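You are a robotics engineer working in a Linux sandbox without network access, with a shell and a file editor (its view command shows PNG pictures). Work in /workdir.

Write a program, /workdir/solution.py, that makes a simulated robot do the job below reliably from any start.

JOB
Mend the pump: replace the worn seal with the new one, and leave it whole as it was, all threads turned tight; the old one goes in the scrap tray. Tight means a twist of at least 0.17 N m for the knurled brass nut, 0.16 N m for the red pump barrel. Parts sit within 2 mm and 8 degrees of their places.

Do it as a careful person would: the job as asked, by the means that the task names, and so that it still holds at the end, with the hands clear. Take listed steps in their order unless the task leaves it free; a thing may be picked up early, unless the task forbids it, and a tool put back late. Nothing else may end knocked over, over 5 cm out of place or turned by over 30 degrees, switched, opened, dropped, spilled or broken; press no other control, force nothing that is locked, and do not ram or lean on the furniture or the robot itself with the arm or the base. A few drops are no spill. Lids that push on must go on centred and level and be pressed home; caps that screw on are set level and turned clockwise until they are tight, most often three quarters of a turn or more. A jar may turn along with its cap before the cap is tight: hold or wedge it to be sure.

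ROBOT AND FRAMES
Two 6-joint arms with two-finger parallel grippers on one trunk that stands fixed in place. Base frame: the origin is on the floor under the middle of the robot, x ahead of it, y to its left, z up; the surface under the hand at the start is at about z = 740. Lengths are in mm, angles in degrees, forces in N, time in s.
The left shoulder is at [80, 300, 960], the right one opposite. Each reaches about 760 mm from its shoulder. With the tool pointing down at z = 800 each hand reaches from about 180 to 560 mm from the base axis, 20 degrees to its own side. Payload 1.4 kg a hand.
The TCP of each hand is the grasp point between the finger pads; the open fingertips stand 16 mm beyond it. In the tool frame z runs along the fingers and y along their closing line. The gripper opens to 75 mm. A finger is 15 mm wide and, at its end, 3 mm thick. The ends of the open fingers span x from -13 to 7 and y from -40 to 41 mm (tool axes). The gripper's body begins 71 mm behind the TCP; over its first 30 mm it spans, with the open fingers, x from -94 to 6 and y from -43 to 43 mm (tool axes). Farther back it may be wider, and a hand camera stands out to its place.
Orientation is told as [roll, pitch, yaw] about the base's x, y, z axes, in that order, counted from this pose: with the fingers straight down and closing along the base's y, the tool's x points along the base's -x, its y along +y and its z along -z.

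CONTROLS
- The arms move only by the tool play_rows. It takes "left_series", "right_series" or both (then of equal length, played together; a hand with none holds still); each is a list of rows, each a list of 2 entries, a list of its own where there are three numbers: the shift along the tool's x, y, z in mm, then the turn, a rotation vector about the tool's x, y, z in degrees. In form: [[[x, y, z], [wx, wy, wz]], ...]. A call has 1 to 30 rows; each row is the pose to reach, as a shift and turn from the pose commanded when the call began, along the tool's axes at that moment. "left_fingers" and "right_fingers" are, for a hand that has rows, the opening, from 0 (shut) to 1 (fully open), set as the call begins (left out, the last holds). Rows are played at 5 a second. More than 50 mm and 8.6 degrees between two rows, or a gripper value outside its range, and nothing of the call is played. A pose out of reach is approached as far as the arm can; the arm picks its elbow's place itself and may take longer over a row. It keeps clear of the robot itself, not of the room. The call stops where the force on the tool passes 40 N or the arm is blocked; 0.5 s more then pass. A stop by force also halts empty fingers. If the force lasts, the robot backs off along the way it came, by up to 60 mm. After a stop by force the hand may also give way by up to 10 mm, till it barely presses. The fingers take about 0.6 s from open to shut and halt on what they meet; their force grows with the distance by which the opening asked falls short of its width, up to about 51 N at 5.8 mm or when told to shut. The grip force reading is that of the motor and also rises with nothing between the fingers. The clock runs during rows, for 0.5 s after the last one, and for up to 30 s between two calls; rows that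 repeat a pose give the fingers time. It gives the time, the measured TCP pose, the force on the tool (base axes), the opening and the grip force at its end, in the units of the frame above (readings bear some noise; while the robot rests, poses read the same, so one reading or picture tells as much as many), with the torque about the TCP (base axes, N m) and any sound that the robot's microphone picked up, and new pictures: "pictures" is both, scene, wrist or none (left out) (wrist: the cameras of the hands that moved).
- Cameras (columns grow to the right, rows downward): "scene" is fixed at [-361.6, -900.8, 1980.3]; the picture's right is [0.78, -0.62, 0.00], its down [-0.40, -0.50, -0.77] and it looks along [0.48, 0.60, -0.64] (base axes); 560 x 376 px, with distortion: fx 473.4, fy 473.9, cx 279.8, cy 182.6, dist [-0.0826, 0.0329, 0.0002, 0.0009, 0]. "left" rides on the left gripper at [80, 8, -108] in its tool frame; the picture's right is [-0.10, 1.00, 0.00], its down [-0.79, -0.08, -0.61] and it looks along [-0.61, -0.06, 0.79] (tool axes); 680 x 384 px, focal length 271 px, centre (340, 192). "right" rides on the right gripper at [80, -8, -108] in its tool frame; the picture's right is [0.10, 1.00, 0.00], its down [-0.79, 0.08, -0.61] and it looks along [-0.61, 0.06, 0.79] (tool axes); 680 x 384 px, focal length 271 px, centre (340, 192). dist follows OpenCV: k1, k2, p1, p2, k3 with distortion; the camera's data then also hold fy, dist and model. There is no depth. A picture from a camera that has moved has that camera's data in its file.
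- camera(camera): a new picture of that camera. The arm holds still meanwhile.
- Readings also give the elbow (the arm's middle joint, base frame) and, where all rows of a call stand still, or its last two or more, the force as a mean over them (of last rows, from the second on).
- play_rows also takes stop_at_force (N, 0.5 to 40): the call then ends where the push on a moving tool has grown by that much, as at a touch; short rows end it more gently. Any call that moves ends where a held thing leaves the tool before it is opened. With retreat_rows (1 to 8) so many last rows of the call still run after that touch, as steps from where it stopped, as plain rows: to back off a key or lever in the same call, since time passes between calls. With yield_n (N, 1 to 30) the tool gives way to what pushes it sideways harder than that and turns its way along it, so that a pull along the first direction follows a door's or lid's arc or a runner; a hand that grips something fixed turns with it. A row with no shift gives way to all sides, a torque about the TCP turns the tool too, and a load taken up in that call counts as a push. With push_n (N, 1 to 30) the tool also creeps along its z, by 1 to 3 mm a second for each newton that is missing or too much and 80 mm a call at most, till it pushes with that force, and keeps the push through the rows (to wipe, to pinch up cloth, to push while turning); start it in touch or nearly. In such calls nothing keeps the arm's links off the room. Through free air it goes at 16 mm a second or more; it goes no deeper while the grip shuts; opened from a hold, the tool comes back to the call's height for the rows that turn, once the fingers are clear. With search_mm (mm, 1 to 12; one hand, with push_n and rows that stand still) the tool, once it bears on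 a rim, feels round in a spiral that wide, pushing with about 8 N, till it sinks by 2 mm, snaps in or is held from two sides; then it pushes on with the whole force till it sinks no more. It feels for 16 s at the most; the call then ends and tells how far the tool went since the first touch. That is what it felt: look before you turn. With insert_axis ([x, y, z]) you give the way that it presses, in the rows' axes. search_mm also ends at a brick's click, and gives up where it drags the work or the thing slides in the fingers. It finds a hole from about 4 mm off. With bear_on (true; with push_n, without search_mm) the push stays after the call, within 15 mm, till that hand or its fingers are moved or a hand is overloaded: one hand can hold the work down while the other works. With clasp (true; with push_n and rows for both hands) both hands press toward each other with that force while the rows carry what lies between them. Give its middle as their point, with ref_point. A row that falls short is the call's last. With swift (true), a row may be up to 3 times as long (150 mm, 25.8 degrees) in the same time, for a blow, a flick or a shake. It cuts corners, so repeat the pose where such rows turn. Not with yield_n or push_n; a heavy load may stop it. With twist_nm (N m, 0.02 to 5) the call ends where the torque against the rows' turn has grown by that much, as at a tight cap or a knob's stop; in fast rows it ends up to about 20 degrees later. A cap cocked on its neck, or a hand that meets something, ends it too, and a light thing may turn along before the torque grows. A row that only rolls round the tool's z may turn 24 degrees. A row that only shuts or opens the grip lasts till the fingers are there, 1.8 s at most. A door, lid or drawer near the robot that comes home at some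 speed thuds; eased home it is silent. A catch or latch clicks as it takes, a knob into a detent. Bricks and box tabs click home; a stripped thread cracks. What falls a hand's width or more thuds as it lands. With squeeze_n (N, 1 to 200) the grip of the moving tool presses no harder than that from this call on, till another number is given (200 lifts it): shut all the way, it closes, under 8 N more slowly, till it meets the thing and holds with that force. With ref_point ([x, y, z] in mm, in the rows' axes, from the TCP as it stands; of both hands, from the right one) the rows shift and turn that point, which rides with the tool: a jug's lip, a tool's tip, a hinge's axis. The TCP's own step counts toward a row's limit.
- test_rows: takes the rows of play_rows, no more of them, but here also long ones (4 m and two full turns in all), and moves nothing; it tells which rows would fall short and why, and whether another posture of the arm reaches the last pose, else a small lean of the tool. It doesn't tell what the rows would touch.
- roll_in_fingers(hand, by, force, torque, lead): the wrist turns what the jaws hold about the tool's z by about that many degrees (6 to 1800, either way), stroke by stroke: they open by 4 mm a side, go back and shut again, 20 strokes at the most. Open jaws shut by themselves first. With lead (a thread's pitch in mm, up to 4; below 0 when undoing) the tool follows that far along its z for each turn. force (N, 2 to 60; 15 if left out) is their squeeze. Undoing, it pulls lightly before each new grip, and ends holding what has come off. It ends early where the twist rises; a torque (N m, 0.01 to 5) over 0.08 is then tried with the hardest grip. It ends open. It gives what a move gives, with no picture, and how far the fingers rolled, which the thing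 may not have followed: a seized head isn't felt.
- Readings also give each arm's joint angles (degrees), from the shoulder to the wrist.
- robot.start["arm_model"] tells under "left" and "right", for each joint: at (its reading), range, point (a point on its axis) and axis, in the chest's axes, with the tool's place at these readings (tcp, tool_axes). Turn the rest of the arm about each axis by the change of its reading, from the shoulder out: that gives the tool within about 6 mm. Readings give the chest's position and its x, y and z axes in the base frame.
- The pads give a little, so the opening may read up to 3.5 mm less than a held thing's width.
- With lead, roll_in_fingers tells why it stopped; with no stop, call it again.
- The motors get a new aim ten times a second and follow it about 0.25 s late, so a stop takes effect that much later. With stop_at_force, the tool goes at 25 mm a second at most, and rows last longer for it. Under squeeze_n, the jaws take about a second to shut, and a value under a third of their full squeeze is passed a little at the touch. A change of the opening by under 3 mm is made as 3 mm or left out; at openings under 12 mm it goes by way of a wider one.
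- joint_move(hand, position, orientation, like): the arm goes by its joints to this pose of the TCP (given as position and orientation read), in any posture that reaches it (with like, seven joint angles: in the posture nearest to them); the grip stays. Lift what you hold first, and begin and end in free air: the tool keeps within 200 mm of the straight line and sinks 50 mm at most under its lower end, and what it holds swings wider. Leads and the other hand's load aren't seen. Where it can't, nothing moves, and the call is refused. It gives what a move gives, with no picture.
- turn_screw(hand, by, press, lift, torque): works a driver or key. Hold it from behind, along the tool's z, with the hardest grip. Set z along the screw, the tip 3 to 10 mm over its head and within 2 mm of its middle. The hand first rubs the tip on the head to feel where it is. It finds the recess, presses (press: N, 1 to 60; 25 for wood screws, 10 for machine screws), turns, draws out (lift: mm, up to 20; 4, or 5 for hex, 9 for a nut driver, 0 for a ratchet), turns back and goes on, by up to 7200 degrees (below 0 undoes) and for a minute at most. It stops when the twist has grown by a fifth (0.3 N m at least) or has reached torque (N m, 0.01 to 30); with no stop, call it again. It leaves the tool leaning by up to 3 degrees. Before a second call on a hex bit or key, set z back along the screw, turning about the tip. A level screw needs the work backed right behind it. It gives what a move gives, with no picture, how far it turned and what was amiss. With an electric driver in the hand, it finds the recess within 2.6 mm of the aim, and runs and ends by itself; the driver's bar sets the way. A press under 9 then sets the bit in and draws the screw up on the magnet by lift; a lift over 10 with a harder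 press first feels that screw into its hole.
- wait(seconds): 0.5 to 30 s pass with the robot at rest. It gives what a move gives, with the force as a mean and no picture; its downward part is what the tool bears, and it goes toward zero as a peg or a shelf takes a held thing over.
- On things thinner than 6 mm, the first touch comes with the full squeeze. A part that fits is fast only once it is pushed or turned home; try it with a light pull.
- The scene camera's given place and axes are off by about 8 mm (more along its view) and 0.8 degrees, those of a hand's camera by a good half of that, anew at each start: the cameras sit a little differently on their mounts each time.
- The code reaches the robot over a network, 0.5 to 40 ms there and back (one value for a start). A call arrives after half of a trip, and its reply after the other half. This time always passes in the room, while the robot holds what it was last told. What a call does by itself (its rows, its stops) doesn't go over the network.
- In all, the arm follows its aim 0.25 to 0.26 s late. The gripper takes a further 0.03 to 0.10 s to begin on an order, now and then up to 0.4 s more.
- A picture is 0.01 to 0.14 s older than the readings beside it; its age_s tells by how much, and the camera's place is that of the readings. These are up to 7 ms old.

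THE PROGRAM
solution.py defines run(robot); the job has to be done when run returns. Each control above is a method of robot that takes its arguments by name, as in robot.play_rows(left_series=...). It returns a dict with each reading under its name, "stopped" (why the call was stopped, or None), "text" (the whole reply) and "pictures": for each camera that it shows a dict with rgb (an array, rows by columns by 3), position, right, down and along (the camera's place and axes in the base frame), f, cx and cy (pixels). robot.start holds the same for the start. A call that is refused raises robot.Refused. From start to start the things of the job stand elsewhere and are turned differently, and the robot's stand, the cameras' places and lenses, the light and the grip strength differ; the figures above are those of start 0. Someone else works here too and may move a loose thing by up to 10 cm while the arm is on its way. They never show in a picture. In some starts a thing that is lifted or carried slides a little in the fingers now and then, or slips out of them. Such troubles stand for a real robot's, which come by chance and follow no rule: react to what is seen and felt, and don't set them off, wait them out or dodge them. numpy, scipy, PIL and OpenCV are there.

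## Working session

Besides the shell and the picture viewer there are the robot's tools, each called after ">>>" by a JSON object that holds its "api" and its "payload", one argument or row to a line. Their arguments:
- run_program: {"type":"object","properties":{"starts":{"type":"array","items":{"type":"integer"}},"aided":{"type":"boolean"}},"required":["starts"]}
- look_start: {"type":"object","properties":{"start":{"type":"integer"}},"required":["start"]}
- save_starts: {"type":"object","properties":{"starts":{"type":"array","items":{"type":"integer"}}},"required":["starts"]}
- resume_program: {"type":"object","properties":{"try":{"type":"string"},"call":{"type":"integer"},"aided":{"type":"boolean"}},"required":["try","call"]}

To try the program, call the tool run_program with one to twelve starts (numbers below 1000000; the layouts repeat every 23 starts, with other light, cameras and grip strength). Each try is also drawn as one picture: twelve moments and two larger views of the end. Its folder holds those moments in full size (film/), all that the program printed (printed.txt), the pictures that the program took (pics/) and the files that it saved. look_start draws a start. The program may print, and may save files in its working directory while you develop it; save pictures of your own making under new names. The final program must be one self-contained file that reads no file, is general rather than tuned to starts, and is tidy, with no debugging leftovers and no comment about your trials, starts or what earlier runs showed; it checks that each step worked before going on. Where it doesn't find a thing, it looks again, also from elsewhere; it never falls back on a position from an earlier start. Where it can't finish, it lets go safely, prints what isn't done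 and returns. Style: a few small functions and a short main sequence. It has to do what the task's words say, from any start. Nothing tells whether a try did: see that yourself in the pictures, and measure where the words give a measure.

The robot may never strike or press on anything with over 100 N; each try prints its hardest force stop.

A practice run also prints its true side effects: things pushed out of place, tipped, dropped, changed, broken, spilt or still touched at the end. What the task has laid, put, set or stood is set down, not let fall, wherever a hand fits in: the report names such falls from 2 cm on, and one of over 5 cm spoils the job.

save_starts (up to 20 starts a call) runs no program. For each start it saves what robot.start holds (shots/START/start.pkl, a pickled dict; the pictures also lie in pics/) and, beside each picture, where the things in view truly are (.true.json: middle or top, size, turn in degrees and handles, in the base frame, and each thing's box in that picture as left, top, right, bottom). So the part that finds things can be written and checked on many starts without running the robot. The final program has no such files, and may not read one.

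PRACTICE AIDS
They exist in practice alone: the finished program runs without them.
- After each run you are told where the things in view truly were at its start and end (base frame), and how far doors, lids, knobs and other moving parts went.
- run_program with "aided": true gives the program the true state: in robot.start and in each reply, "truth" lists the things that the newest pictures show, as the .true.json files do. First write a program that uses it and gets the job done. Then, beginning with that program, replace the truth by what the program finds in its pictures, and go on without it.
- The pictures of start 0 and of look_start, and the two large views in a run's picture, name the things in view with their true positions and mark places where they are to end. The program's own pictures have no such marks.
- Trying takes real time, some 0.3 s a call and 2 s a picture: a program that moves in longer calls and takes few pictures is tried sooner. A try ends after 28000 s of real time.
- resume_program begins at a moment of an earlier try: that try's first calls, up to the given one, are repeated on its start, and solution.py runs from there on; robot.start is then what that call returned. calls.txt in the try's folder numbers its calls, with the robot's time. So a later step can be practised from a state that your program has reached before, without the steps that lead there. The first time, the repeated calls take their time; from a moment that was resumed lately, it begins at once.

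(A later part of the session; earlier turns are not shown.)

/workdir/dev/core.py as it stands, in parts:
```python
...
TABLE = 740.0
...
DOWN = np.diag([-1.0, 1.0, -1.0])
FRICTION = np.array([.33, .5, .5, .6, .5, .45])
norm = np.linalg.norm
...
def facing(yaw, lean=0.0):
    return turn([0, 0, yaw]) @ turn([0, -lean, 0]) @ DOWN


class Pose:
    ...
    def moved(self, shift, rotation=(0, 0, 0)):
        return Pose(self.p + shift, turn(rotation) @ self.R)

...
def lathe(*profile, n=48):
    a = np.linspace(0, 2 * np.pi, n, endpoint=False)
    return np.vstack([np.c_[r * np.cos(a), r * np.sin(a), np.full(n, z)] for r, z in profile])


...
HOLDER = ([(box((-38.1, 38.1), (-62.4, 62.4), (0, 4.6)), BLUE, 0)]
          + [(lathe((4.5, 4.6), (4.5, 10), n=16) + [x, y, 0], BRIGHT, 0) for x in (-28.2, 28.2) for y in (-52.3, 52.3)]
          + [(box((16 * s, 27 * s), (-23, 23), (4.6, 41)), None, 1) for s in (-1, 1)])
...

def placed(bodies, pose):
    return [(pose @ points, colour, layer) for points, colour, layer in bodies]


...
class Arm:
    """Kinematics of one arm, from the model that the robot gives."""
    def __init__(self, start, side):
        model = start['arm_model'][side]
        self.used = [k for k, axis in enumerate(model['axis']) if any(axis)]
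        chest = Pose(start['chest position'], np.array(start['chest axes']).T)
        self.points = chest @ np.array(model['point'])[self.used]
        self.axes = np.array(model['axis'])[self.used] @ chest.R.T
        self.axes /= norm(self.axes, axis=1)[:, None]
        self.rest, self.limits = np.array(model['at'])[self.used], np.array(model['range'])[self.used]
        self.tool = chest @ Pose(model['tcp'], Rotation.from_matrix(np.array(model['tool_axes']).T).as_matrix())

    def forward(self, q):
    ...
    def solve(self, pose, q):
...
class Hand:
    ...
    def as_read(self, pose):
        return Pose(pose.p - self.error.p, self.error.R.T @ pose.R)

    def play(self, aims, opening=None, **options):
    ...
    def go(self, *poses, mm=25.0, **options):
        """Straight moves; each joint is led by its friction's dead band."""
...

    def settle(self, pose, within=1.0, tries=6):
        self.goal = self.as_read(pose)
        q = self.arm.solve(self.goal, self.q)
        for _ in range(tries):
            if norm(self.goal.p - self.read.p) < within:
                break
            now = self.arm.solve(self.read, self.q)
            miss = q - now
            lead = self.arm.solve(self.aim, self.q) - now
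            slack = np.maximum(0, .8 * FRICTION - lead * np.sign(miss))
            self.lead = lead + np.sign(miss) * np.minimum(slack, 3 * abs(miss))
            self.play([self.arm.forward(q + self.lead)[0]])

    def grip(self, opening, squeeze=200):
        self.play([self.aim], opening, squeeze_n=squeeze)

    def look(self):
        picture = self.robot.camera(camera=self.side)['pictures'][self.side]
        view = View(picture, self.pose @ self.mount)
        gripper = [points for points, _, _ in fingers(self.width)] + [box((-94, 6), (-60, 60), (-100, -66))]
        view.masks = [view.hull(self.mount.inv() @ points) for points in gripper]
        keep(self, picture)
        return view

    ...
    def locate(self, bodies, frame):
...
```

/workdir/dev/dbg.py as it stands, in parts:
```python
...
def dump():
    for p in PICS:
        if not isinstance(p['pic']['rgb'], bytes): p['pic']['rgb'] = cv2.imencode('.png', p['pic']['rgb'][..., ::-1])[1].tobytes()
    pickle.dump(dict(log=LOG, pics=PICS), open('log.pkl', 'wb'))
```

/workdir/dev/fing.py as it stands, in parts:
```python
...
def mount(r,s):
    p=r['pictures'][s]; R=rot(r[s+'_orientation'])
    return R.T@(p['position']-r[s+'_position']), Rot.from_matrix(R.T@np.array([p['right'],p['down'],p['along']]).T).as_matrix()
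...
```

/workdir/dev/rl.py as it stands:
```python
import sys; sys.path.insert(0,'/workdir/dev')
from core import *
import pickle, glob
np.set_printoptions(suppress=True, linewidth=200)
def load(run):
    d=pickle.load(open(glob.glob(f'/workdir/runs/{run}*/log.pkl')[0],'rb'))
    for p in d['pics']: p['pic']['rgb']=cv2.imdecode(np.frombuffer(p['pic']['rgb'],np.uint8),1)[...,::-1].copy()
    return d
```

View /tmp/a.png

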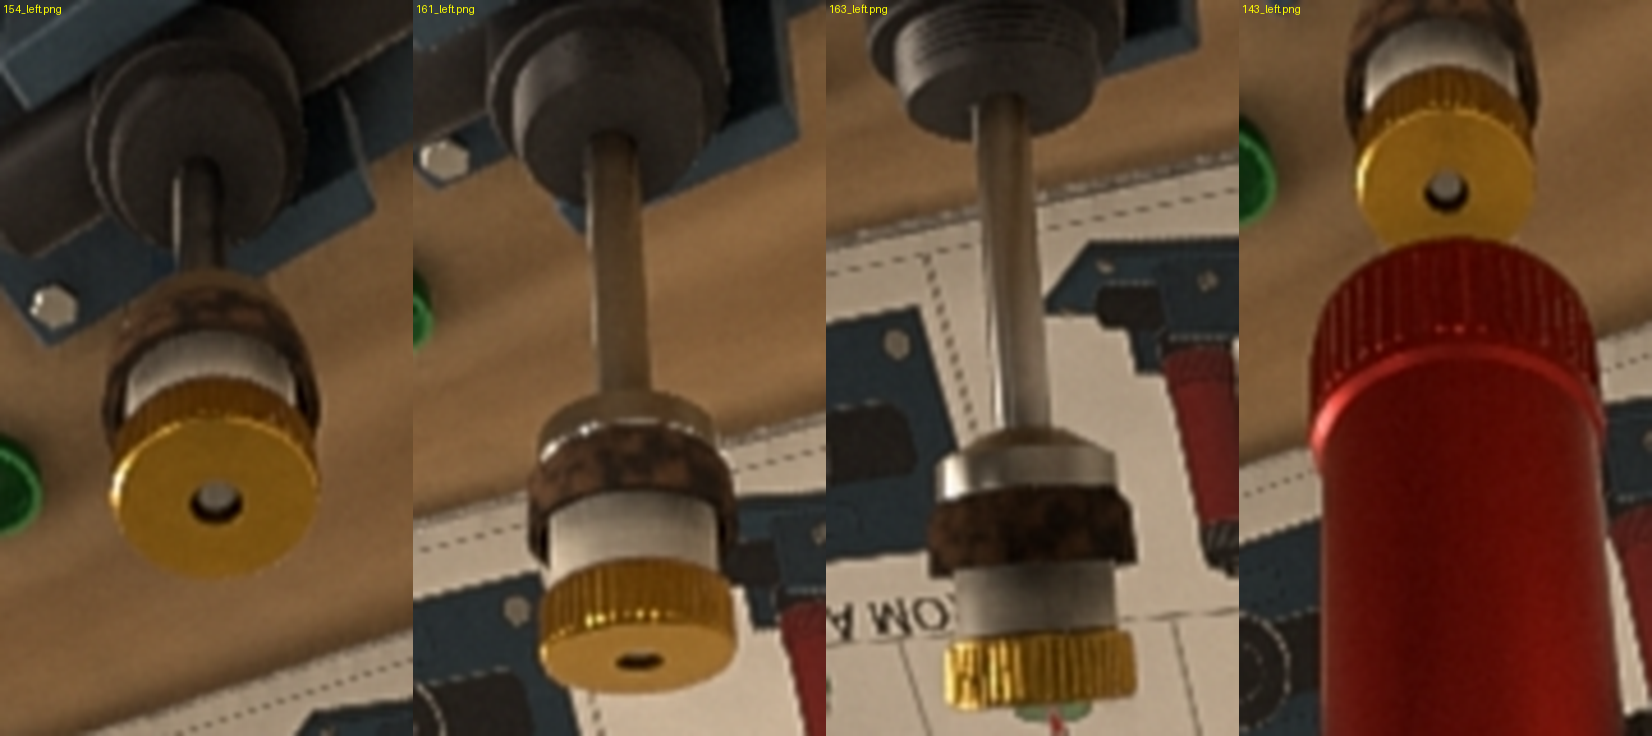

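```bash
cd /workdir/dev; cat > lag.py <<'EOF'
from rl import *
d=load(sys.argv[1]); st=pickle.load(open('/workdir/shots/1/start.pkl','rb')); A=Arm(st,'left')
prev=None; n=0
for k,e in enumerate(d['log']):
    r=e['r']; q0=np.array(r['left_joint angles'])[A.used]
    read=Pose(r['left_position'],Rotation.from_euler('xyz',r['left_orientation'],degrees=True).as_matrix()@DOWN)
    q=A.solve(read,q0); qa=A.solve(Pose(*e['aim']),q0)
    if prev is not None and e['tag'].startswith('settle') and n<int(sys.argv[2]):
        n+=1; f=lambda v:' '.join(f'{x:5.2f}' for x in v[:5]); print(k,'lag0',f(pa-prev),'| push',f(qa-prev),'| dq',f(q-prev))
    prev=q; pa=qa
EOF
python3 lag.py 008 30
```

```text
4 lag0  0.25  0.15  0.84 -0.53  0.55 | push -0.73  1.40 -1.64  1.61 -1.57 | dq -0.36  0.60 -1.06  1.16 -1.10
5 lag0 -0.37  0.80 -0.58  0.45 -0.48 | push -0.48  1.21 -0.76  0.31 -0.55 | dq -0.05  0.39 -0.13  0.04  0.14
12 lag0  0.24  0.55 -0.10  0.06 -0.51 | push -0.29  0.47  1.00 -1.01 -0.77 | dq -0.21 -0.08  0.89 -0.97 -0.17
13 lag0 -0.07  0.55  0.10 -0.04 -0.60 | push  0.27  0.62 -0.70  0.92 -0.68 | dq  0.26  0.10 -0.22  0.73 -0.04
14 lag0  0.01  0.52 -0.48  0.19 -0.65 | push -0.44  0.38 -0.55 -0.77 -0.70 | dq -0.34  0.02 -0.18 -0.54 -0.05
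15 lag0 -0.10  0.35 -0.38 -0.23 -0.65 | push  0.43  0.13  0.01  0.73 -0.65 | dq  0.29  0.07 -0.26  1.03 -0.19
16 lag0  0.14  0.06  0.27 -0.30 -0.46 | push -0.37 -0.45  0.76 -1.26  0.29 | dq -0.22 -0.13  0.84 -1.40  0.06
17 lag0 -0.15 -0.32 -0.07  0.15  0.24 | push  0.22 -0.32 -0.87  1.11  0.53 | dq  0.16 -0.02 -0.25  0.77 -0.01
24 lag0  0.26  0.40  0.08  0.08 -0.43 | push  0.15 -0.20  1.00 -1.04  0.07 | dq  0.02  0.05  0.53 -0.87  0.17
25 lag0  0.13 -0.25  0.47 -0.17 -0.10 | push -0.06 -0.60  0.54  0.79 -0.29 | dq -0.11 -0.20  0.32  0.26 -0.08
26 lag0  0.05 -0.40  0.22  0.54 -0.20 | push  0.32 -0.41 -0.65  0.59 -0.05 | dq  0.12  0.13 -0.23  0.29 -0.04
27 lag0  0.21 -0.53 -0.43  0.30 -0.00 | push  0.01 -0.66 -0.46 -0.64  0.33 | dq -0.06 -0.01 -0.30 -0.24  0.02
28 lag0  0.07 -0.66 -0.15 -0.40  0.31 | push  0.11 -0.78  0.68 -0.37  0.46 | dq -0.00 -0.22  0.93 -0.59  0.07
29 lag0  0.11 -0.56 -0.26  0.22  0.39 | push  0.16 -0.18 -1.06  1.07  0.34 | dq  0.08  0.26 -0.34  0.58  0.09
36 lag0  0.20  0.58 -0.18  0.16 -0.39 | push -0.30  0.66  0.67 -0.84 -0.08 | dq -0.17  0.08 -0.04 -0.28  0.16
37 lag0 -0.13  0.59  0.71 -0.56 -0.23 | push  0.05  0.59  1.02 -0.65 -0.48 | dq  0.05 -0.06  1.31 -0.78 -0.11
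38 lag0 -0.00  0.65 -0.29  0.13 -0.37 | push -0.02  0.72 -1.40  1.18 -0.26 | dq -0.04  0.05 -0.21  0.26 -0.02
39 lag0  0.02  0.66 -1.19  0.92 -0.24 | push  0.15  0.68 -1.99  1.35 -0.03 | dq  0.09  0.15 -1.45  0.92  0.08
40 lag0  0.06  0.52 -0.54  0.43 -0.12 | push -0.16 -0.04  1.05 -0.96 -0.25 | dq -0.04 -0.15  0.41 -0.67 -0.01
41 lag0 -0.13  0.12  0.65 -0.30 -0.24 | push -0.21  0.17  0.89  0.44 -0.33 | dq -0.18  0.11  0.47  0.34 -0.10
48 lag0  0.27  0.82 -0.63  0.31 -0.40 | push -0.05  1.19 -0.81 -0.70  0.02 | dq -0.01  0.58 -0.55 -0.27  0.15
49 lag0 -0.04  0.61 -0.26 -0.43 -0.14 | push -0.31 -0.21  0.77 -0.35 -0.33 | dq -0.12  0.01 -0.08  0.06 -0.10
50 lag0 -0.19 -0.22  0.85 -0.41 -0.23 | push  0.03 -0.61  1.29 -0.52 -0.03 | dq  0.06 -0.05  0.93 -0.23  0.06
51 lag0 -0.03 -0.56  0.36 -0.29 -0.09 | push -0.06 -0.72 -0.89  0.47 -0.13 | dq  0.01  0.10 -0.75  0.52 -0.07
52 lag0 -0.07 -0.82 -0.14 -0.05 -0.05 | push -0.15 -1.08  0.66 -0.81  0.21 | dq -0.16 -0.25  0.46 -0.84  0.14
53 lag0  0.01 -0.83  0.19  0.03  0.07 | push  0.40 -0.84 -0.61  0.99 -0.24 | dq  0.19 -0.11 -0.00  0.51 -0.19
60 lag0  0.15  0.45  0.06 -0.06 -0.58 | push -0.33  0.23  0.91 -1.07 -0.66 | dq -0.19  0.01  0.58 -0.99  0.09
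61 lag0 -0.14  0.22  0.34 -0.08 -0.75 | push  0.12 -0.04  0.07  0.88 -0.92 | dq  0.14 -0.06  0.21  0.82 -0.43
62 lag0 -0.02  0.02 -0.14  0.06 -0.49 | push -0.33 -0.00 -0.68 -0.91  0.56 | dq -0.24 -0.06 -0.30 -0.86  0.28
63 lag0 -0.09  0.06 -0.38 -0.04  0.28 | push  0.42  0.28 -0.30  0.92  0.20 | dq  0.27  0.09 -0.21  0.86 -0.17
```

```bash
cd /workdir/dev; python3 - <<'EOF'
s=open('core.py').read()
a=s.index("    def settle(self"); b=s.index("    def grip(self")
s=s[:a]+'''    def settle(self, pose, within=1.0, tries=6):
        """Fine positioning by the base, shoulder and wrist; the elbow sticks and slips."""
        self.goal = self.as_read(pose)
        for _ in range(tries):
            if norm(self.goal.p - self.read.p) < within:
                break
            now, miss = self.arm.solve(self.read, self.q), np.zeros(6)
            miss[FINE] = np.linalg.solve(self.arm.forward(now)[1][:3, FINE], self.goal.p - self.read.p)
            lead = self.arm.solve(self.aim, self.q) - now
            slack = np.maximum(0, STICKING - lead * np.sign(miss))
            self.lead = np.where(miss, lead + np.sign(miss) * np.minimum(slack, 3 * abs(miss)), lead / 2)
            self.play([self.arm.forward(now + miss + self.lead)[0]])

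'''+s[b:]
s=s.replace("FRICTION = np.array([.33, .5, .5, .6, .5, .45])","FRICTION = np.array([.3, .5, .5, .4, .5, .45])\nSTICKING = np.array([.12, .45, 0, .2, 0, 0])\nFINE = [0, 1, 3]")
s=s.replace("def placed(","""GREEN, WHITE, BRASS, SHADE = (-1, 1, 0), (0, 0, 1), (.2, 1, -1.8), (-.5, -.5, 0)
SEAL = [(lathe((13.5, 0), (14.5, 10)), GREEN, 5)]
SPREADER = [(lathe((11, 0), (11, 16)), WHITE, 6)]
NUT = [(lathe((12.5, 0), (12.5, 9)), BRASS, 7)]
ROD = [(lathe((18, 35), (18, 50)), None, 1), (lathe((4, 50), (4, 108)), None, 2), (lathe((12.5, 108), (12.5, 115)), None, 3)]


def at(point, yaw, lean=12.0):
    R = facing(yaw, lean)
    return Pose(point - R @ [1, 0, 16], R)


def placed(""")
open('core.py','w').write(s)
import pickle
st=pickle.load(open('/workdir/shots/1/start.pkl','rb'))
open('dbg.py','a').write('''
ARM_MODEL = %r
def resumed(robot, side='left', mount=None):
    robot.start.setdefault('arm_model', ARM_MODEL)
    if side not in robot.start.get('pictures', {}):
        robot.start.setdefault('pictures', {})[side] = robot.camera(camera=side)['pictures'][side]
    h = Hand(robot, side)
    if mount: h.mount = Pose(mount[0], np.array(mount[1]))
    return h
def truth(robot, cam='left'):
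    out = {t['name']: t for t in robot.camera(camera=cam).get('truth', [])}
    print('   TRUTH', {k: (t['centre'], t['yaw'], t['tilt']) for k, t in out.items() if any(w in k for w in ('seal', 'spreader', 'nut', 'barrel'))})
    return out
''' % (st['arm_model'],))
d=pickle.load(open('/workdir/runs/008_start1/log.pkl','rb')); m=d['pics'][-1]['mount']
open('m1.py','w').write('M1 = %r\n' % ((m[0].tolist(),m[1].tolist()),))
EOF
cat > e7.py <<'EOF'
def run(robot):
    try: main(robot)
    finally: dump()
def main(robot):
    L = resumed(robot, 'left', M1)
    pump = Pose([477, 105, TABLE])
    P = lambda z, xy=pump.p: np.r_[xy[:2], TABLE + z]
    def stack(seal=True, spreader=True, nut=0):
        return HOLDER + ROD + (placed([(SEAL[0][0], None, 5)], Pose([0, 0, 115])) if seal else []) + (placed(SPREADER, Pose([0, 0, 118])) if spreader else []) + (placed(NUT, Pose([0, 0, 134 + nut])) if nut is not None else [])
    L.go(at(P(160), -25, 30).moved([-30, 10, 0]), at(P(165), -25))
    L.locate(stack(), pump)
    L.go(at(P(160), -100), opening=50)
    L.go(at(P(135.5), -100))
    for k in range(24):
        rise = k * .42
        L.locate(stack(nut=rise), pump)
        L.settle(at(P(135.5 + rise), -100))
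        L.grip(0, 30)
        L.go(*[at(P(136 + rise), y) for y in range(-70, 51, 30)])
        z = L.read.p[2]
        L.go(at(P(143 + rise), 50))
        if L.read.p[2] - z > 3: break
        L.go(at(P(136 + rise), 50))
        L.grip(50)
        L.go(*[at(P(136 + rise), y) for y in range(20, -101, -30)])
        if k % 3 == 0: truth(robot)
    L.look()
    L.go(at(P(160), 50))
    L.look()
    L.go(at(P(160), -25))
    L.look()
    def put(xy, z, yaw=-25):
        L.go(at(P(160, xy), yaw), at(P(25, xy), yaw))
        L.look()
        L.go(at(P(z - 3, xy), yaw), mm=5)
        L.look()
        L.grip(50)
        L.look()
        L.go(at(P(25, xy), yaw))
        L.look()
        L.go(at(P(60, xy), yaw))
        L.look(); truth(robot)
        L.go(at(P(160, xy), yaw))
    put([320, 150], 1.5)
    L.go(at(P(160), -25))
    L.locate(stack(nut=None), pump)
    L.go(at(P(128), -25))
    L.locate(stack(nut=None), pump)
    L.settle(at(P(128), -25))
    L.grip(0, 20)
    for z in (135, 145, 170):
        L.go(at(P(z), -25), mm=5); L.look()
    put([320, 90], 10)
    L.go(at(P(160), -25))
    L.locate(stack(nut=None, spreader=False), pump)
    L.go(at(P(116), -25))
    L.locate(stack(nut=None, spreader=False), pump)
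    L.settle(at(P(116), -25))
    L.grip(0, 15)
    for z in (123, 135, 160):
        L.go(at(P(z), -25), mm=5); L.look()
    L.go(at(P(160, [358, -49]), -50), at(P(40, [358, -49]), -50))
    L.look()
    L.go(at(P(5, [358, -49]), -50), mm=8)
    L.grip(42)
    L.look()
    L.go(at(P(160, [358, -49]), -50)); L.look(); truth(robot)
    for z, yaw, lean in ((160, -25, 12), (150, -25, 25), (145, 30, 12)):
        L.go(at(P(z), yaw, lean))
        L.locate(stack(nut=None, spreader=False, seal=False), pump)
EOF
cat core.py dbg.py m1.py e7.py > ../solution.py
```

```text
(no output)
```

>>> {"api": "resume_program", "payload": {
  "try": "008_start1",
  "call": 138,
  "aided": true
}}

```text
start 1: the program ran to its end; ended at 290 s after 91 calls; force stops 0; side effects: none; picture: runs/009_start1/film.png
truly, at the start (base frame, mm): new seal middle [538.0, 7.0, 745.0], turned -40.0 degrees; red pump barrel middle [477.0, 105.0, 854.0], turned -90.0 degrees; scrap top [358.0, -49.0, 744.0], turned 162.0 degrees; brush wheel middle [437.0, -290.0, 756.0], turned -75.0 degrees; front orange clip middle [432.0, -433.0, 776.0], turned to 80.0 degrees (shut 0.0, open 80.0); brush wheel middle [517.0, -300.0, 756.0], turned -84.0 degrees; paddle wheel middle [512.0, -235.0, 756.0], turned -100.0 degrees; black handle middle [470.0, -180.0, 751.0], turned -86.0 degrees; blue cleaner tub middle [461.0, -425.0, 764.0], turned -90.0 degrees; back orange clip middle [512.0, -433.0, 776.0], turned to 80.0 degrees (shut 0.0, open 80.0); yellow sponge middle [437.0, -550.0, 767.0], turned -76.0 degrees; scrap tray middle [358.0, -49.0, 751.0], turned 162.0 degrees; leaflet middle [726.0, -425.0, 873.0], turned -90.0 degrees; clear cleaner lid middle [517.0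, -615.0, 758.0], turned -87.0 degrees; leaflet middle [739.0, 32.0, 873.0], turned -96.0 degrees
truly, at the end (base frame, mm): new seal middle [538.0, 7.0, 745.0], turned -40.0 degrees; white spreader middle [477.0, 105.0, 866.0], turned -90.0 degrees; knurled brass nut middle [477.0, 105.0, 878.0], turned -90.0 degrees; red pump barrel middle [396.0, 291.0, 804.0], turned 46.0 degrees; worn seal middle [477.0, 105.0, 860.0], turned -90.0 degrees; scrap top [358.0, -49.0, 744.0], turned 162.0 degrees; brush wheel middle [437.0, -290.0, 756.0], turned -75.0 degrees; front orange clip middle [432.0, -433.0, 776.0], turned to 80.0 degrees (shut 0.0, open 80.0); brush wheel middle [517.0, -300.0, 756.0], turned -84.0 degrees; paddle wheel middle [512.0, -235.0, 756.0], turned -100.0 degrees; black handle middle [470.0, -180.0, 751.0], turned -86.0 degrees; blue cleaner tub middle [461.0, -425.0, 764.0], turned -90.0 degrees; back orange clip middle [512.0, -433.0, 776.0], turned to 80.0 degrees (shut 0.0, open 80.0); scrap tray middle [358.0, -49.0, 751.0], turned 162.0 degrees; leaflet middle [739.0, 32.0, 873.0], turned -96.0 degrees; yellow sponge middle [437.0, -550.0, 767.0], turned -76.0 degrees
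truly, parts that move: front orange clip turns from 0 (shut) to 80 (open) degrees: 80 at the start, 80 to 80 on the way, 80 at the end; back orange clip turns from 0 (shut) to 80 (open) degrees: 80 at the start, 80 to 80 on the way, 80 at the end
 -0.1  1.1] F=[ 4.1 -1.3 -0.3] T=[-0.02 -0.06  0.03] w=49.9 g=0.2
 267.1 l settle         p=[473.5 105.8 871.1] o=[  0.4 -11.5 -25.1] miss=[1.3 0.1 0.7] F=[-0.8  0.5 -2.1] T=[-0.07 -0.06 -0.05] w=49.9 g=0.1
 267.8 l settle         p=[475.2 106.  872.9] o=[  0.4 -11.9 -25.1] miss=[-0.4 -0.1 -1.1] F=[ 2.2 -0.4 -0.9] T=[-0.03  0.02 -0.01] w=49.9 g=0.1
 270.1 l grip           p=[475.6 105.4 874.6] o=[  0.3 -12.3 -25. ] miss=[-0.8  0.5 -2.8] F=[ 5.5 -2.9  0.7] T=[-0.14  0.03  0.05] w=28.1 g=14.6
 271.1 l go             p=[475.6 105.4 875. ] o=[  0.2 -12.3 -25. ] miss=[-0.8  0.5  3.8] F=[ 5.2 -2.8 -3. ] T=[-0.01  0.05 -0.07] w=28.1 g=14.8
       pic 22
 272.3 l go             p=[474.9 106.  878.3] o=[  0.1 -11.4 -25. ] miss=[-0.1 -0.1 12.5] F=[-9.9  4.9 -8.3] T=[ 0.05 -0.02  0.  ] w=27.7 g=14.2
       pic 23
 273.9 l go             p=[475.9 105.6 895.2] o=[ -0.  -11.3 -25. ] miss=[-1.1  0.3 20.6] F=[ -4.6   1.7 -11. ] T=[ 0.14 -0.09  0.03] w=22.6 g=14.3
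       pic 24
 275.5 l go             p=[428.1  32.6 910.9] o=[  3.3 -13.1 -38.6] miss=[0. 0. 0.] F=[-4.3  3.6 -1. ] T=[-0.09  0.05  0.04] w=11.3 g=0.1
       ! stopped in row 5 (left hand): the held thing left the tool; the commanded pose is now the measured one
       pic 25
 280.9 l go             p=[357.8 -43.4 762.4] o=[  0.1 -11.7 -49.3] miss=[-1.4 -3.8 -1.6] F=[-2.8  4.4  4.4] T=[-0.01 -0.05  0.06] w=0.0 g=5.2
 281.9 l grip           p=[358.6 -45.1 762.8] o=[  0.1 -12.  -49.3] miss=[-2.2 -2.1 -2. ] F=[-3.1  3.1  2.8] T=[ 0.   -0.04  0.04] w=41.7 g=0.1
       pic 26
 283.8 l go             p=[357.2 -45.3 910.8] o=[ -0.  -11.4 -49.7] miss=[-0.8 -1.9  5. ] F=[-0.6  0.9 -4.5] T=[-0.06 -0.14 -0.09] w=41.7 g=0.1
       pic 27
   TRUTH {'new seal': ([538.0, 7.0, 745.0], -40.0, 0), 'red pump barrel': ([396.0, 291.0, 804.0], 46.0, 0)}
 286.1 l go             p=[476.  109.2 916.9] o=[  0.2 -12.2 -24.8] miss=[-1.2 -3.3 -1.1] F=[-6.   2.6 -0.2] T=[-0.03 -0.04  0.  ] w=41.7 g=0.1
       pic 28
   locate 0.88 [-3.8 -1.7  0.7] [-0.3 -1.3  2.4] true [474.3 108.1 918. ]
 287.1 l go             p=[473.6 109.9 902.1] o=[  0.3 -24.4 -24.6] miss=[-1.9 -2.5  2.9] F=[ 7.8 -4.3  1.2] T=[0.09 0.04 0.01] w=41.7 g=0.0
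       pic 29
   locate 0.82 [-1.5  0.5  0. ] [-1.1 -0.2  2. ] true [475.9 112.1 901.4]
 289.5 l go             p=[475.3 106.5 901.8] o=[  0.1 -11.9  30.1] miss=[-0.3 -2.6 -0.9] F=[-9.4  4.5 -3.7] T=[-0.05 -0.03 -0.07] w=41.7 g=0.0
       pic 30
   locate 0.86 [-1.6 -1.3  0.6] [-0.7 -1.7  2.1] true [475.2 104.7 902.4]
```

```bash
cd /workdir; ls; ls dev runs; cat dev/core.py
```

```text
dev
pics
runs
shots
solution.py
start0
dev:
b1.py
ba0.py
bun.py
core.py
dbg.py
e1.py
e2.py
e3.py
e4.py
e5.py
e6.py
e7.py
fing.py
kin.py
lag.py
lib0.py
m1.py
mont.py
reach.py
rl.py
vis.py

runs:
003_start1
004_start1
005_start1
006_start1
006_start2
007_start1
008_start1
009_start1
import cv2
import numpy as np
from scipy.optimize import least_squares
from scipy.spatial.transform import Rotation

TABLE = 740.0
UP = np.array([0.0, 0.0, 1.0])
DOWN = np.diag([-1.0, 1.0, -1.0])
FRICTION = np.array([.3, .5, .5, .4, .5, .45])
STICKING = np.array([.12, .45, 0, .2, 0, 0])
FINE = [0, 1, 3]
norm = np.linalg.norm


def turn(vector):
    return Rotation.from_rotvec(vector, degrees=True).as_matrix()


def angle(matrix):
    return Rotation.from_matrix(matrix).as_rotvec(degrees=True)


def facing(yaw, lean=0.0):
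    return turn([0, 0, yaw]) @ turn([0, -lean, 0]) @ DOWN


class Pose:
    def __init__(self, p, R=np.eye(3)):
        self.p, self.R = np.array(p, float), R

    def __matmul__(self, other):
        if isinstance(other, Pose):
            return Pose(self.p + self.R @ other.p, self.R @ other.R)
        return other @ self.R.T + self.p

    def inv(self):
        return Pose(-self.R.T @ self.p, self.R.T)

    def moved(self, shift, rotation=(0, 0, 0)):
        return Pose(self.p + shift, turn(rotation) @ self.R)

    def steps_to(self, other, mm=25.0, degrees=7.5):
        shift, rotation = other.p - self.p, angle(other.R @ self.R.T)
        n = int(max(1, np.ceil(norm(shift) / mm), np.ceil(norm(rotation) / degrees)))
        return [self.moved(shift * k / n, rotation * k / n) for k in range(1, n + 1)]


def lathe(*profile, n=48):
    a = np.linspace(0, 2 * np.pi, n, endpoint=False)
    return np.vstack([np.c_[r * np.cos(a), r * np.sin(a), np.full(n, z)] for r, z in profile])


def box(xs, ys, zs):
    return np.array([[x, y, z] for x in xs for y in ys for z in zs], float)


BLUE, BRIGHT, RED, DARK = (-1, 0, 1), (.5, .5, 0), (1, -1.6, 0), (-1, 0, .5)
TIP = np.array([[6.4, 7.5, -11.2], [6.5, 2.65, 16], [5.7, .15, 16], [-4.65, .1, 16], [-17.1, .1, 1.9], [6.5, .1, -11.2]])
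SHANK = np.array([[6.4, 7.5, -11.2], [-17.1, .1, 1.9], [6.5, .1, -11.2], [7, 29, -65], [-60, 0, -46], [7, 0, -65], [-60, 29, -65]])
HOLDER = ([(box((-38.1, 38.1), (-62.4, 62.4), (0, 4.6)), BLUE, 0)]
          + [(lathe((4.5, 4.6), (4.5, 10), n=16) + [x, y, 0], BRIGHT, 0) for x in (-28.2, 28.2) for y in (-52.3, 52.3)]
          + [(box((16 * s, 27 * s), (-23, 23), (4.6, 41)), None, 1) for s in (-1, 1)])
BARREL = [(lathe((17.35, 0), (17.35, 13)), RED, 2), (lathe((16.5, 13), (16.5, 103.3)), RED, 2),
          (lathe((17.95, 103.3), (17.95, 120), (16.5, 121.6)), DARK, 3), (lathe((8, 121.6), (8, 129.5)), None, 4)]


GREEN, WHITE, BRASS, SHADE = (-1, 1, 0), (0, 0, 1), (.2, 1, -1.8), (-.5, -.5, 0)
SEAL = [(lathe((13.5, 0), (14.5, 10)), GREEN, 5)]
SPREADER = [(lathe((11, 0), (11, 16)), WHITE, 6)]
NUT = [(lathe((12.5, 0), (12.5, 9)), BRASS, 7)]
ROD = [(lathe((18, 35), (18, 50)), None, 1), (lathe((4, 50), (4, 108)), None, 2), (lathe((12.5, 108), (12.5, 115)), None, 3)]


def at(point, yaw, lean=12.0):
    R = facing(yaw, lean)
    return Pose(point - R @ [1, 0, 16], R)


def placed(bodies, pose):
    return [(pose @ points, colour, layer) for points, colour, layer in bodies]


def fingers(width):
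    return [((points + [0, width / 2, 0]) * [1, s, 1], colour, layer)
            for points, colour, layer in ((TIP, DARK, 0), (SHANK, None, 1)) for s in (-1, 1)]


class View:
    def __init__(self, picture, camera):
        self.rgb, self.camera = picture['rgb'].astype(np.float32), camera
        self.f, self.centre = picture['f'], np.array([picture['cx'], picture['cy']]) - .5
        self.masks = []

    def pixels(self, points):
        return self.f * points[..., :2] / np.maximum(points[..., 2:], 1) + self.centre

    def hull(self, points):
        return cv2.convexHull(self.pixels(points).astype(np.float32))

    def outline(self, bodies, pose, step=2.5):
        """Visible outline samples of convex bodies: colour, model points, outward normals."""
        seen = [pose @ points for points, _, _ in bodies]
        hulls = [self.hull(points) for points in seen]
        for k, (points, colour, layer) in enumerate(bodies):
            if colour is None:
                continue
            uv = self.pixels(seen[k])
            i = cv2.convexHull(uv.astype(np.float32), returnPoints=False).ravel()
            j = np.roll(i, -1)
            side = uv[j] - uv[i]
            length = norm(side, axis=1)
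            ends = np.r_[0, np.cumsum(length)]
            s = np.arange(step / 2, ends[-1], max(step, ends[-1] / 400))
            e = np.searchsorted(ends, s) - 1
            t = ((s - ends[e]) / length[e])[:, None]
            model = points[i[e]] * (1 - t) + points[j[e]] * t
            normal = np.c_[side[e, 1], -side[e, 0]] / length[e, None]
            uv = self.pixels(pose @ model)
            free = np.all((uv > 3) & (uv < np.array(self.rgb.shape[1::-1]) - 4), axis=1)
            for m, hull in enumerate(hulls + self.masks):
                if m >= len(hulls) or (m != k and bodies[m][2] >= max(layer, 1)):
                    free &= np.array([cv2.pointPolygonTest(hull, point, True) < -2.5 for point in uv.tolist()], bool)
            if free.sum() > 1:
                yield self.rgb @ np.float32(colour), model[free], normal[free]

    def edges(self, image, uv, normal, reach):
        s = np.arange(-reach - 1.5, reach + 1.6, .5)
        profile = 0
        for along in (-1, 0, 1):
            at = np.float32((uv + along * normal[:, ::-1] * [-1, 1])[:, None] + s[:, None] * normal[:, None])
            profile = profile + cv2.remap(image, at, None, cv2.INTER_LINEAR, borderMode=cv2.BORDER_REPLICATE) / 3
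        fall = (profile[:, :-4] + profile[:, 1:-3] - profile[:, 3:-1] - profile[:, 4:]) / 2
        s = s[2:-2]
        k = 1 + np.argmax((fall * np.exp(-.5 * (s / reach) ** 2))[:, 1:-1], axis=1)
        a, b, c = (fall[np.arange(len(k)), k + d] for d in (-1, 0, 1))
        offset = s[k] + .5 * np.clip((a - c) / np.minimum(2 * (a - 2 * b + c), -1e-6), -1, 1)
        return uv + offset[:, None] * normal, b > max(2, .3 * np.median(b))

    def best_shift(self, bodies, pose, span):
        score = np.zeros((2 * span + 1, 2 * span + 1))
        for image, model, normal in self.outline(bodies, pose, 4):
            image = cv2.GaussianBlur(image, (0, 0), 1.5)
            gx, gy = (np.pad(cv2.Sobel(image, -1, *d) / 8, span) for d in ((1, 0), (0, 1)))
            for (u, v), n in zip(np.round(self.pixels(pose @ model)).astype(int), normal):
                window = np.s_[v:v + 2 * span + 1, u:u + 2 * span + 1]
                score += np.clip(-gx[window] * n[0] - gy[window] * n[1], -3, 6)
        return np.array(np.unravel_index(np.argmax(score), score.shape)[::-1]) - span

    def fit(self, bodies, guess, mm, degrees, span=20):
        """Pose of a model whose outline meets the picture's edges, and the share that does."""
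        to_camera = self.camera.inv()
        spread = np.r_[np.broadcast_to(mm, 3), np.broadcast_to(degrees, 3)]
        pose = lambda d: to_camera @ guess.moved(d[:3], d[3:])
        d = np.zeros(6)
        if span:
            depth = (pose(d) @ bodies[0][0])[:, 2].mean()
            d[:3] = self.camera.R[:, :2] @ self.best_shift(bodies, pose(d), span) * depth / self.f
        for reach in (6, 4, 2.5, 2):
            samples = [(model, normal, *self.edges(image, self.pixels(pose(d) @ model), normal, reach))
                       for image, model, normal in self.outline(bodies, pose(d))]
            if not samples:
                return guess, 0.0
            model, normal, found, clear = map(np.concatenate, zip(*samples))
            miss = lambda d: ((self.pixels(pose(d) @ model) - found) * normal).sum(1)[clear]
            soft = lambda e: np.sign(e) * np.sqrt(np.log1p(e * e))
            d = least_squares(lambda d: np.r_[soft(miss(d) * 5 / reach), d / spread], d).x
        return guess.moved(d[:3], d[3:]), np.sum(abs(miss(d)) < .7) / len(model)


class Arm:
    """Kinematics of one arm, from the model that the robot gives."""

    def __init__(self, start, side):
        model = start['arm_model'][side]
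        self.used = [k for k, axis in enumerate(model['axis']) if any(axis)]
        chest = Pose(start['chest position'], np.array(start['chest axes']).T)
        self.points = chest @ np.array(model['point'])[self.used]
        self.axes = np.array(model['axis'])[self.used] @ chest.R.T
        self.axes /= norm(self.axes, axis=1)[:, None]
        self.rest, self.limits = np.array(model['at'])[self.used], np.array(model['range'])[self.used]
        self.tool = chest @ Pose(model['tcp'], Rotation.from_matrix(np.array(model['tool_axes']).T).as_matrix())

    def forward(self, q):
        link, points, axes = Pose(np.zeros(3)), [], []
        for point, axis, R in zip(self.points, self.axes, turn(self.axes * (q - self.rest)[:, None])):
            points.append(link @ point)
            axes.append(link.R @ axis)
            link = link @ Pose(point - R @ point, R)
        tool = link @ self.tool
        return tool, np.c_[np.radians(np.cross(axes, tool.p - np.array(points))), axes].T

    def solve(self, pose, q):
        for _ in range(20):
            tool, jacobian = self.forward(q)
            miss = np.r_[pose.p - tool.p, angle(pose.R @ tool.R.T)]
            if norm(miss) < .01:
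                return q
            step = np.linalg.lstsq(jacobian, miss, rcond=None)[0]
            q = np.clip(q + step * min(1, 40 / abs(step).max()), *self.limits.T)
        return None


class Hand:
    def __init__(self, robot, side):
        self.robot, self.side, self.arm = robot, side, Arm(robot.start, side)
        self.error = Pose(np.zeros(3))
        self.note(robot.start)
        self.aim = self.goal = self.read
        self.lead = np.zeros(6)
        self.mount = self.read.inv() @ self.given(robot.start['pictures'][side])

    @staticmethod
    def given(picture):
        axes = np.array([picture['right'], picture['down'], picture['along']]).T
        return Pose(picture['position'], Rotation.from_matrix(axes).as_matrix())

    def note(self, reply):
        value = lambda name: np.array(reply[f'{self.side}_{name}'], float)
        self.read = Pose(value('position'), Rotation.from_euler('xyz', value('orientation'), degrees=True).as_matrix() @ DOWN)
        self.width, self.force, self.torque = value('width'), value('force'), value('torque')
        self.q = value('joint angles')[self.arm.used]
        self.stopped = reply['stopped']
        if 'commanded pose is now the measured' in reply['text']:
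            self.aim = self.goal = self.read
            self.lead = np.zeros(6)
        trace(self, reply)

    @property
    def pose(self):
        return Pose(self.read.p + self.error.p, self.error.R @ self.read.R)

    def as_read(self, pose):
        return Pose(pose.p - self.error.p, self.error.R.T @ pose.R)

    def play(self, aims, opening=None, **options):
        for first in range(0, len(aims), 30):
            part = aims[first:first + 30]
            rows = [[step.p.tolist(), angle(step.R).tolist()] for step in (self.aim.inv() @ aim for aim in part)]
            if opening is not None:
                options[self.side + '_fingers'] = float(np.clip(opening / 75, 0, 1))
            self.aim = part[-1]
            self.note(self.robot.play_rows(**{self.side + '_series': rows}, **options))
            if self.stopped:
                break

    def go(self, *poses, mm=25.0, **options):
        """Straight moves; each joint is led by its friction's dead band."""
        path, q, aims = [self.goal], self.q, []
        for pose in poses:
            path += path[-1].steps_to(self.as_read(pose), mm, 7)
        q = self.arm.solve(self.goal, q)
        for pose in path[1:]:
            before, q = q, self.arm.solve(pose, q)
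            if q is None:
                raise RuntimeError('pose out of reach')
            self.lead += (np.sign(q - before) * FRICTION - self.lead) * (1 - np.exp(-abs(q - before) / .3))
            aims.append(self.arm.forward(q + self.lead)[0])
        self.goal = path[-1]
        self.play(aims, **options)

    def settle(self, pose, within=1.0, tries=6):
        """Fine positioning by the base, shoulder and wrist; the elbow sticks and slips."""
        self.goal = self.as_read(pose)
        for _ in range(tries):
            if norm(self.goal.p - self.read.p) < within:
                break
            now, miss = self.arm.solve(self.read, self.q), np.zeros(6)
            miss[FINE] = np.linalg.solve(self.arm.forward(now)[1][:3, FINE], self.goal.p - self.read.p)
            lead = self.arm.solve(self.aim, self.q) - now
            slack = np.maximum(0, STICKING - lead * np.sign(miss))
            self.lead = np.where(miss, lead + np.sign(miss) * np.minimum(slack, 3 * abs(miss)), lead / 2)
            self.play([self.arm.forward(now + miss + self.lead)[0]])

    def grip(self, opening, squeeze=200):
        self.play([self.aim], opening, squeeze_n=squeeze)

    def look(self):
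        picture = self.robot.camera(camera=self.side)['pictures'][self.side]
        view = View(picture, self.pose @ self.mount)
        gripper = [points for points, _, _ in fingers(self.width)] + [box((-94, 6), (-60, 60), (-100, -66))]
        view.masks = [view.hull(self.mount.inv() @ points) for points in gripper]
        keep(self, picture)
        return view

    def calibrate(self):
        view = self.look()
        view.camera, view.masks = Pose(np.zeros(3)), []
        tries = [view.fit(fingers(self.width), self.mount.inv().moved([0, 0, depth]), 6, .5, 12) for depth in (-8, 0, 8)]
        tool, share = max(tries, key=lambda fit: fit[1])
        self.mount = tool.inv()
        return share

    def locate(self, bodies, frame):
        view = self.look()
        seen, share = view.fit(bodies, frame, 12, 4, 25)
        true = frame @ seen.inv() @ self.pose
        self.error = Pose(true.p - self.read.p, true.R @ self.read.R.T)
        view.camera = self.pose @ self.mount
        print('   locate', round(share, 2), np.round(self.error.p, 1), np.round(angle(self.error.R), 1), 'true', np.round(self.pose.p, 1))
        return view
```

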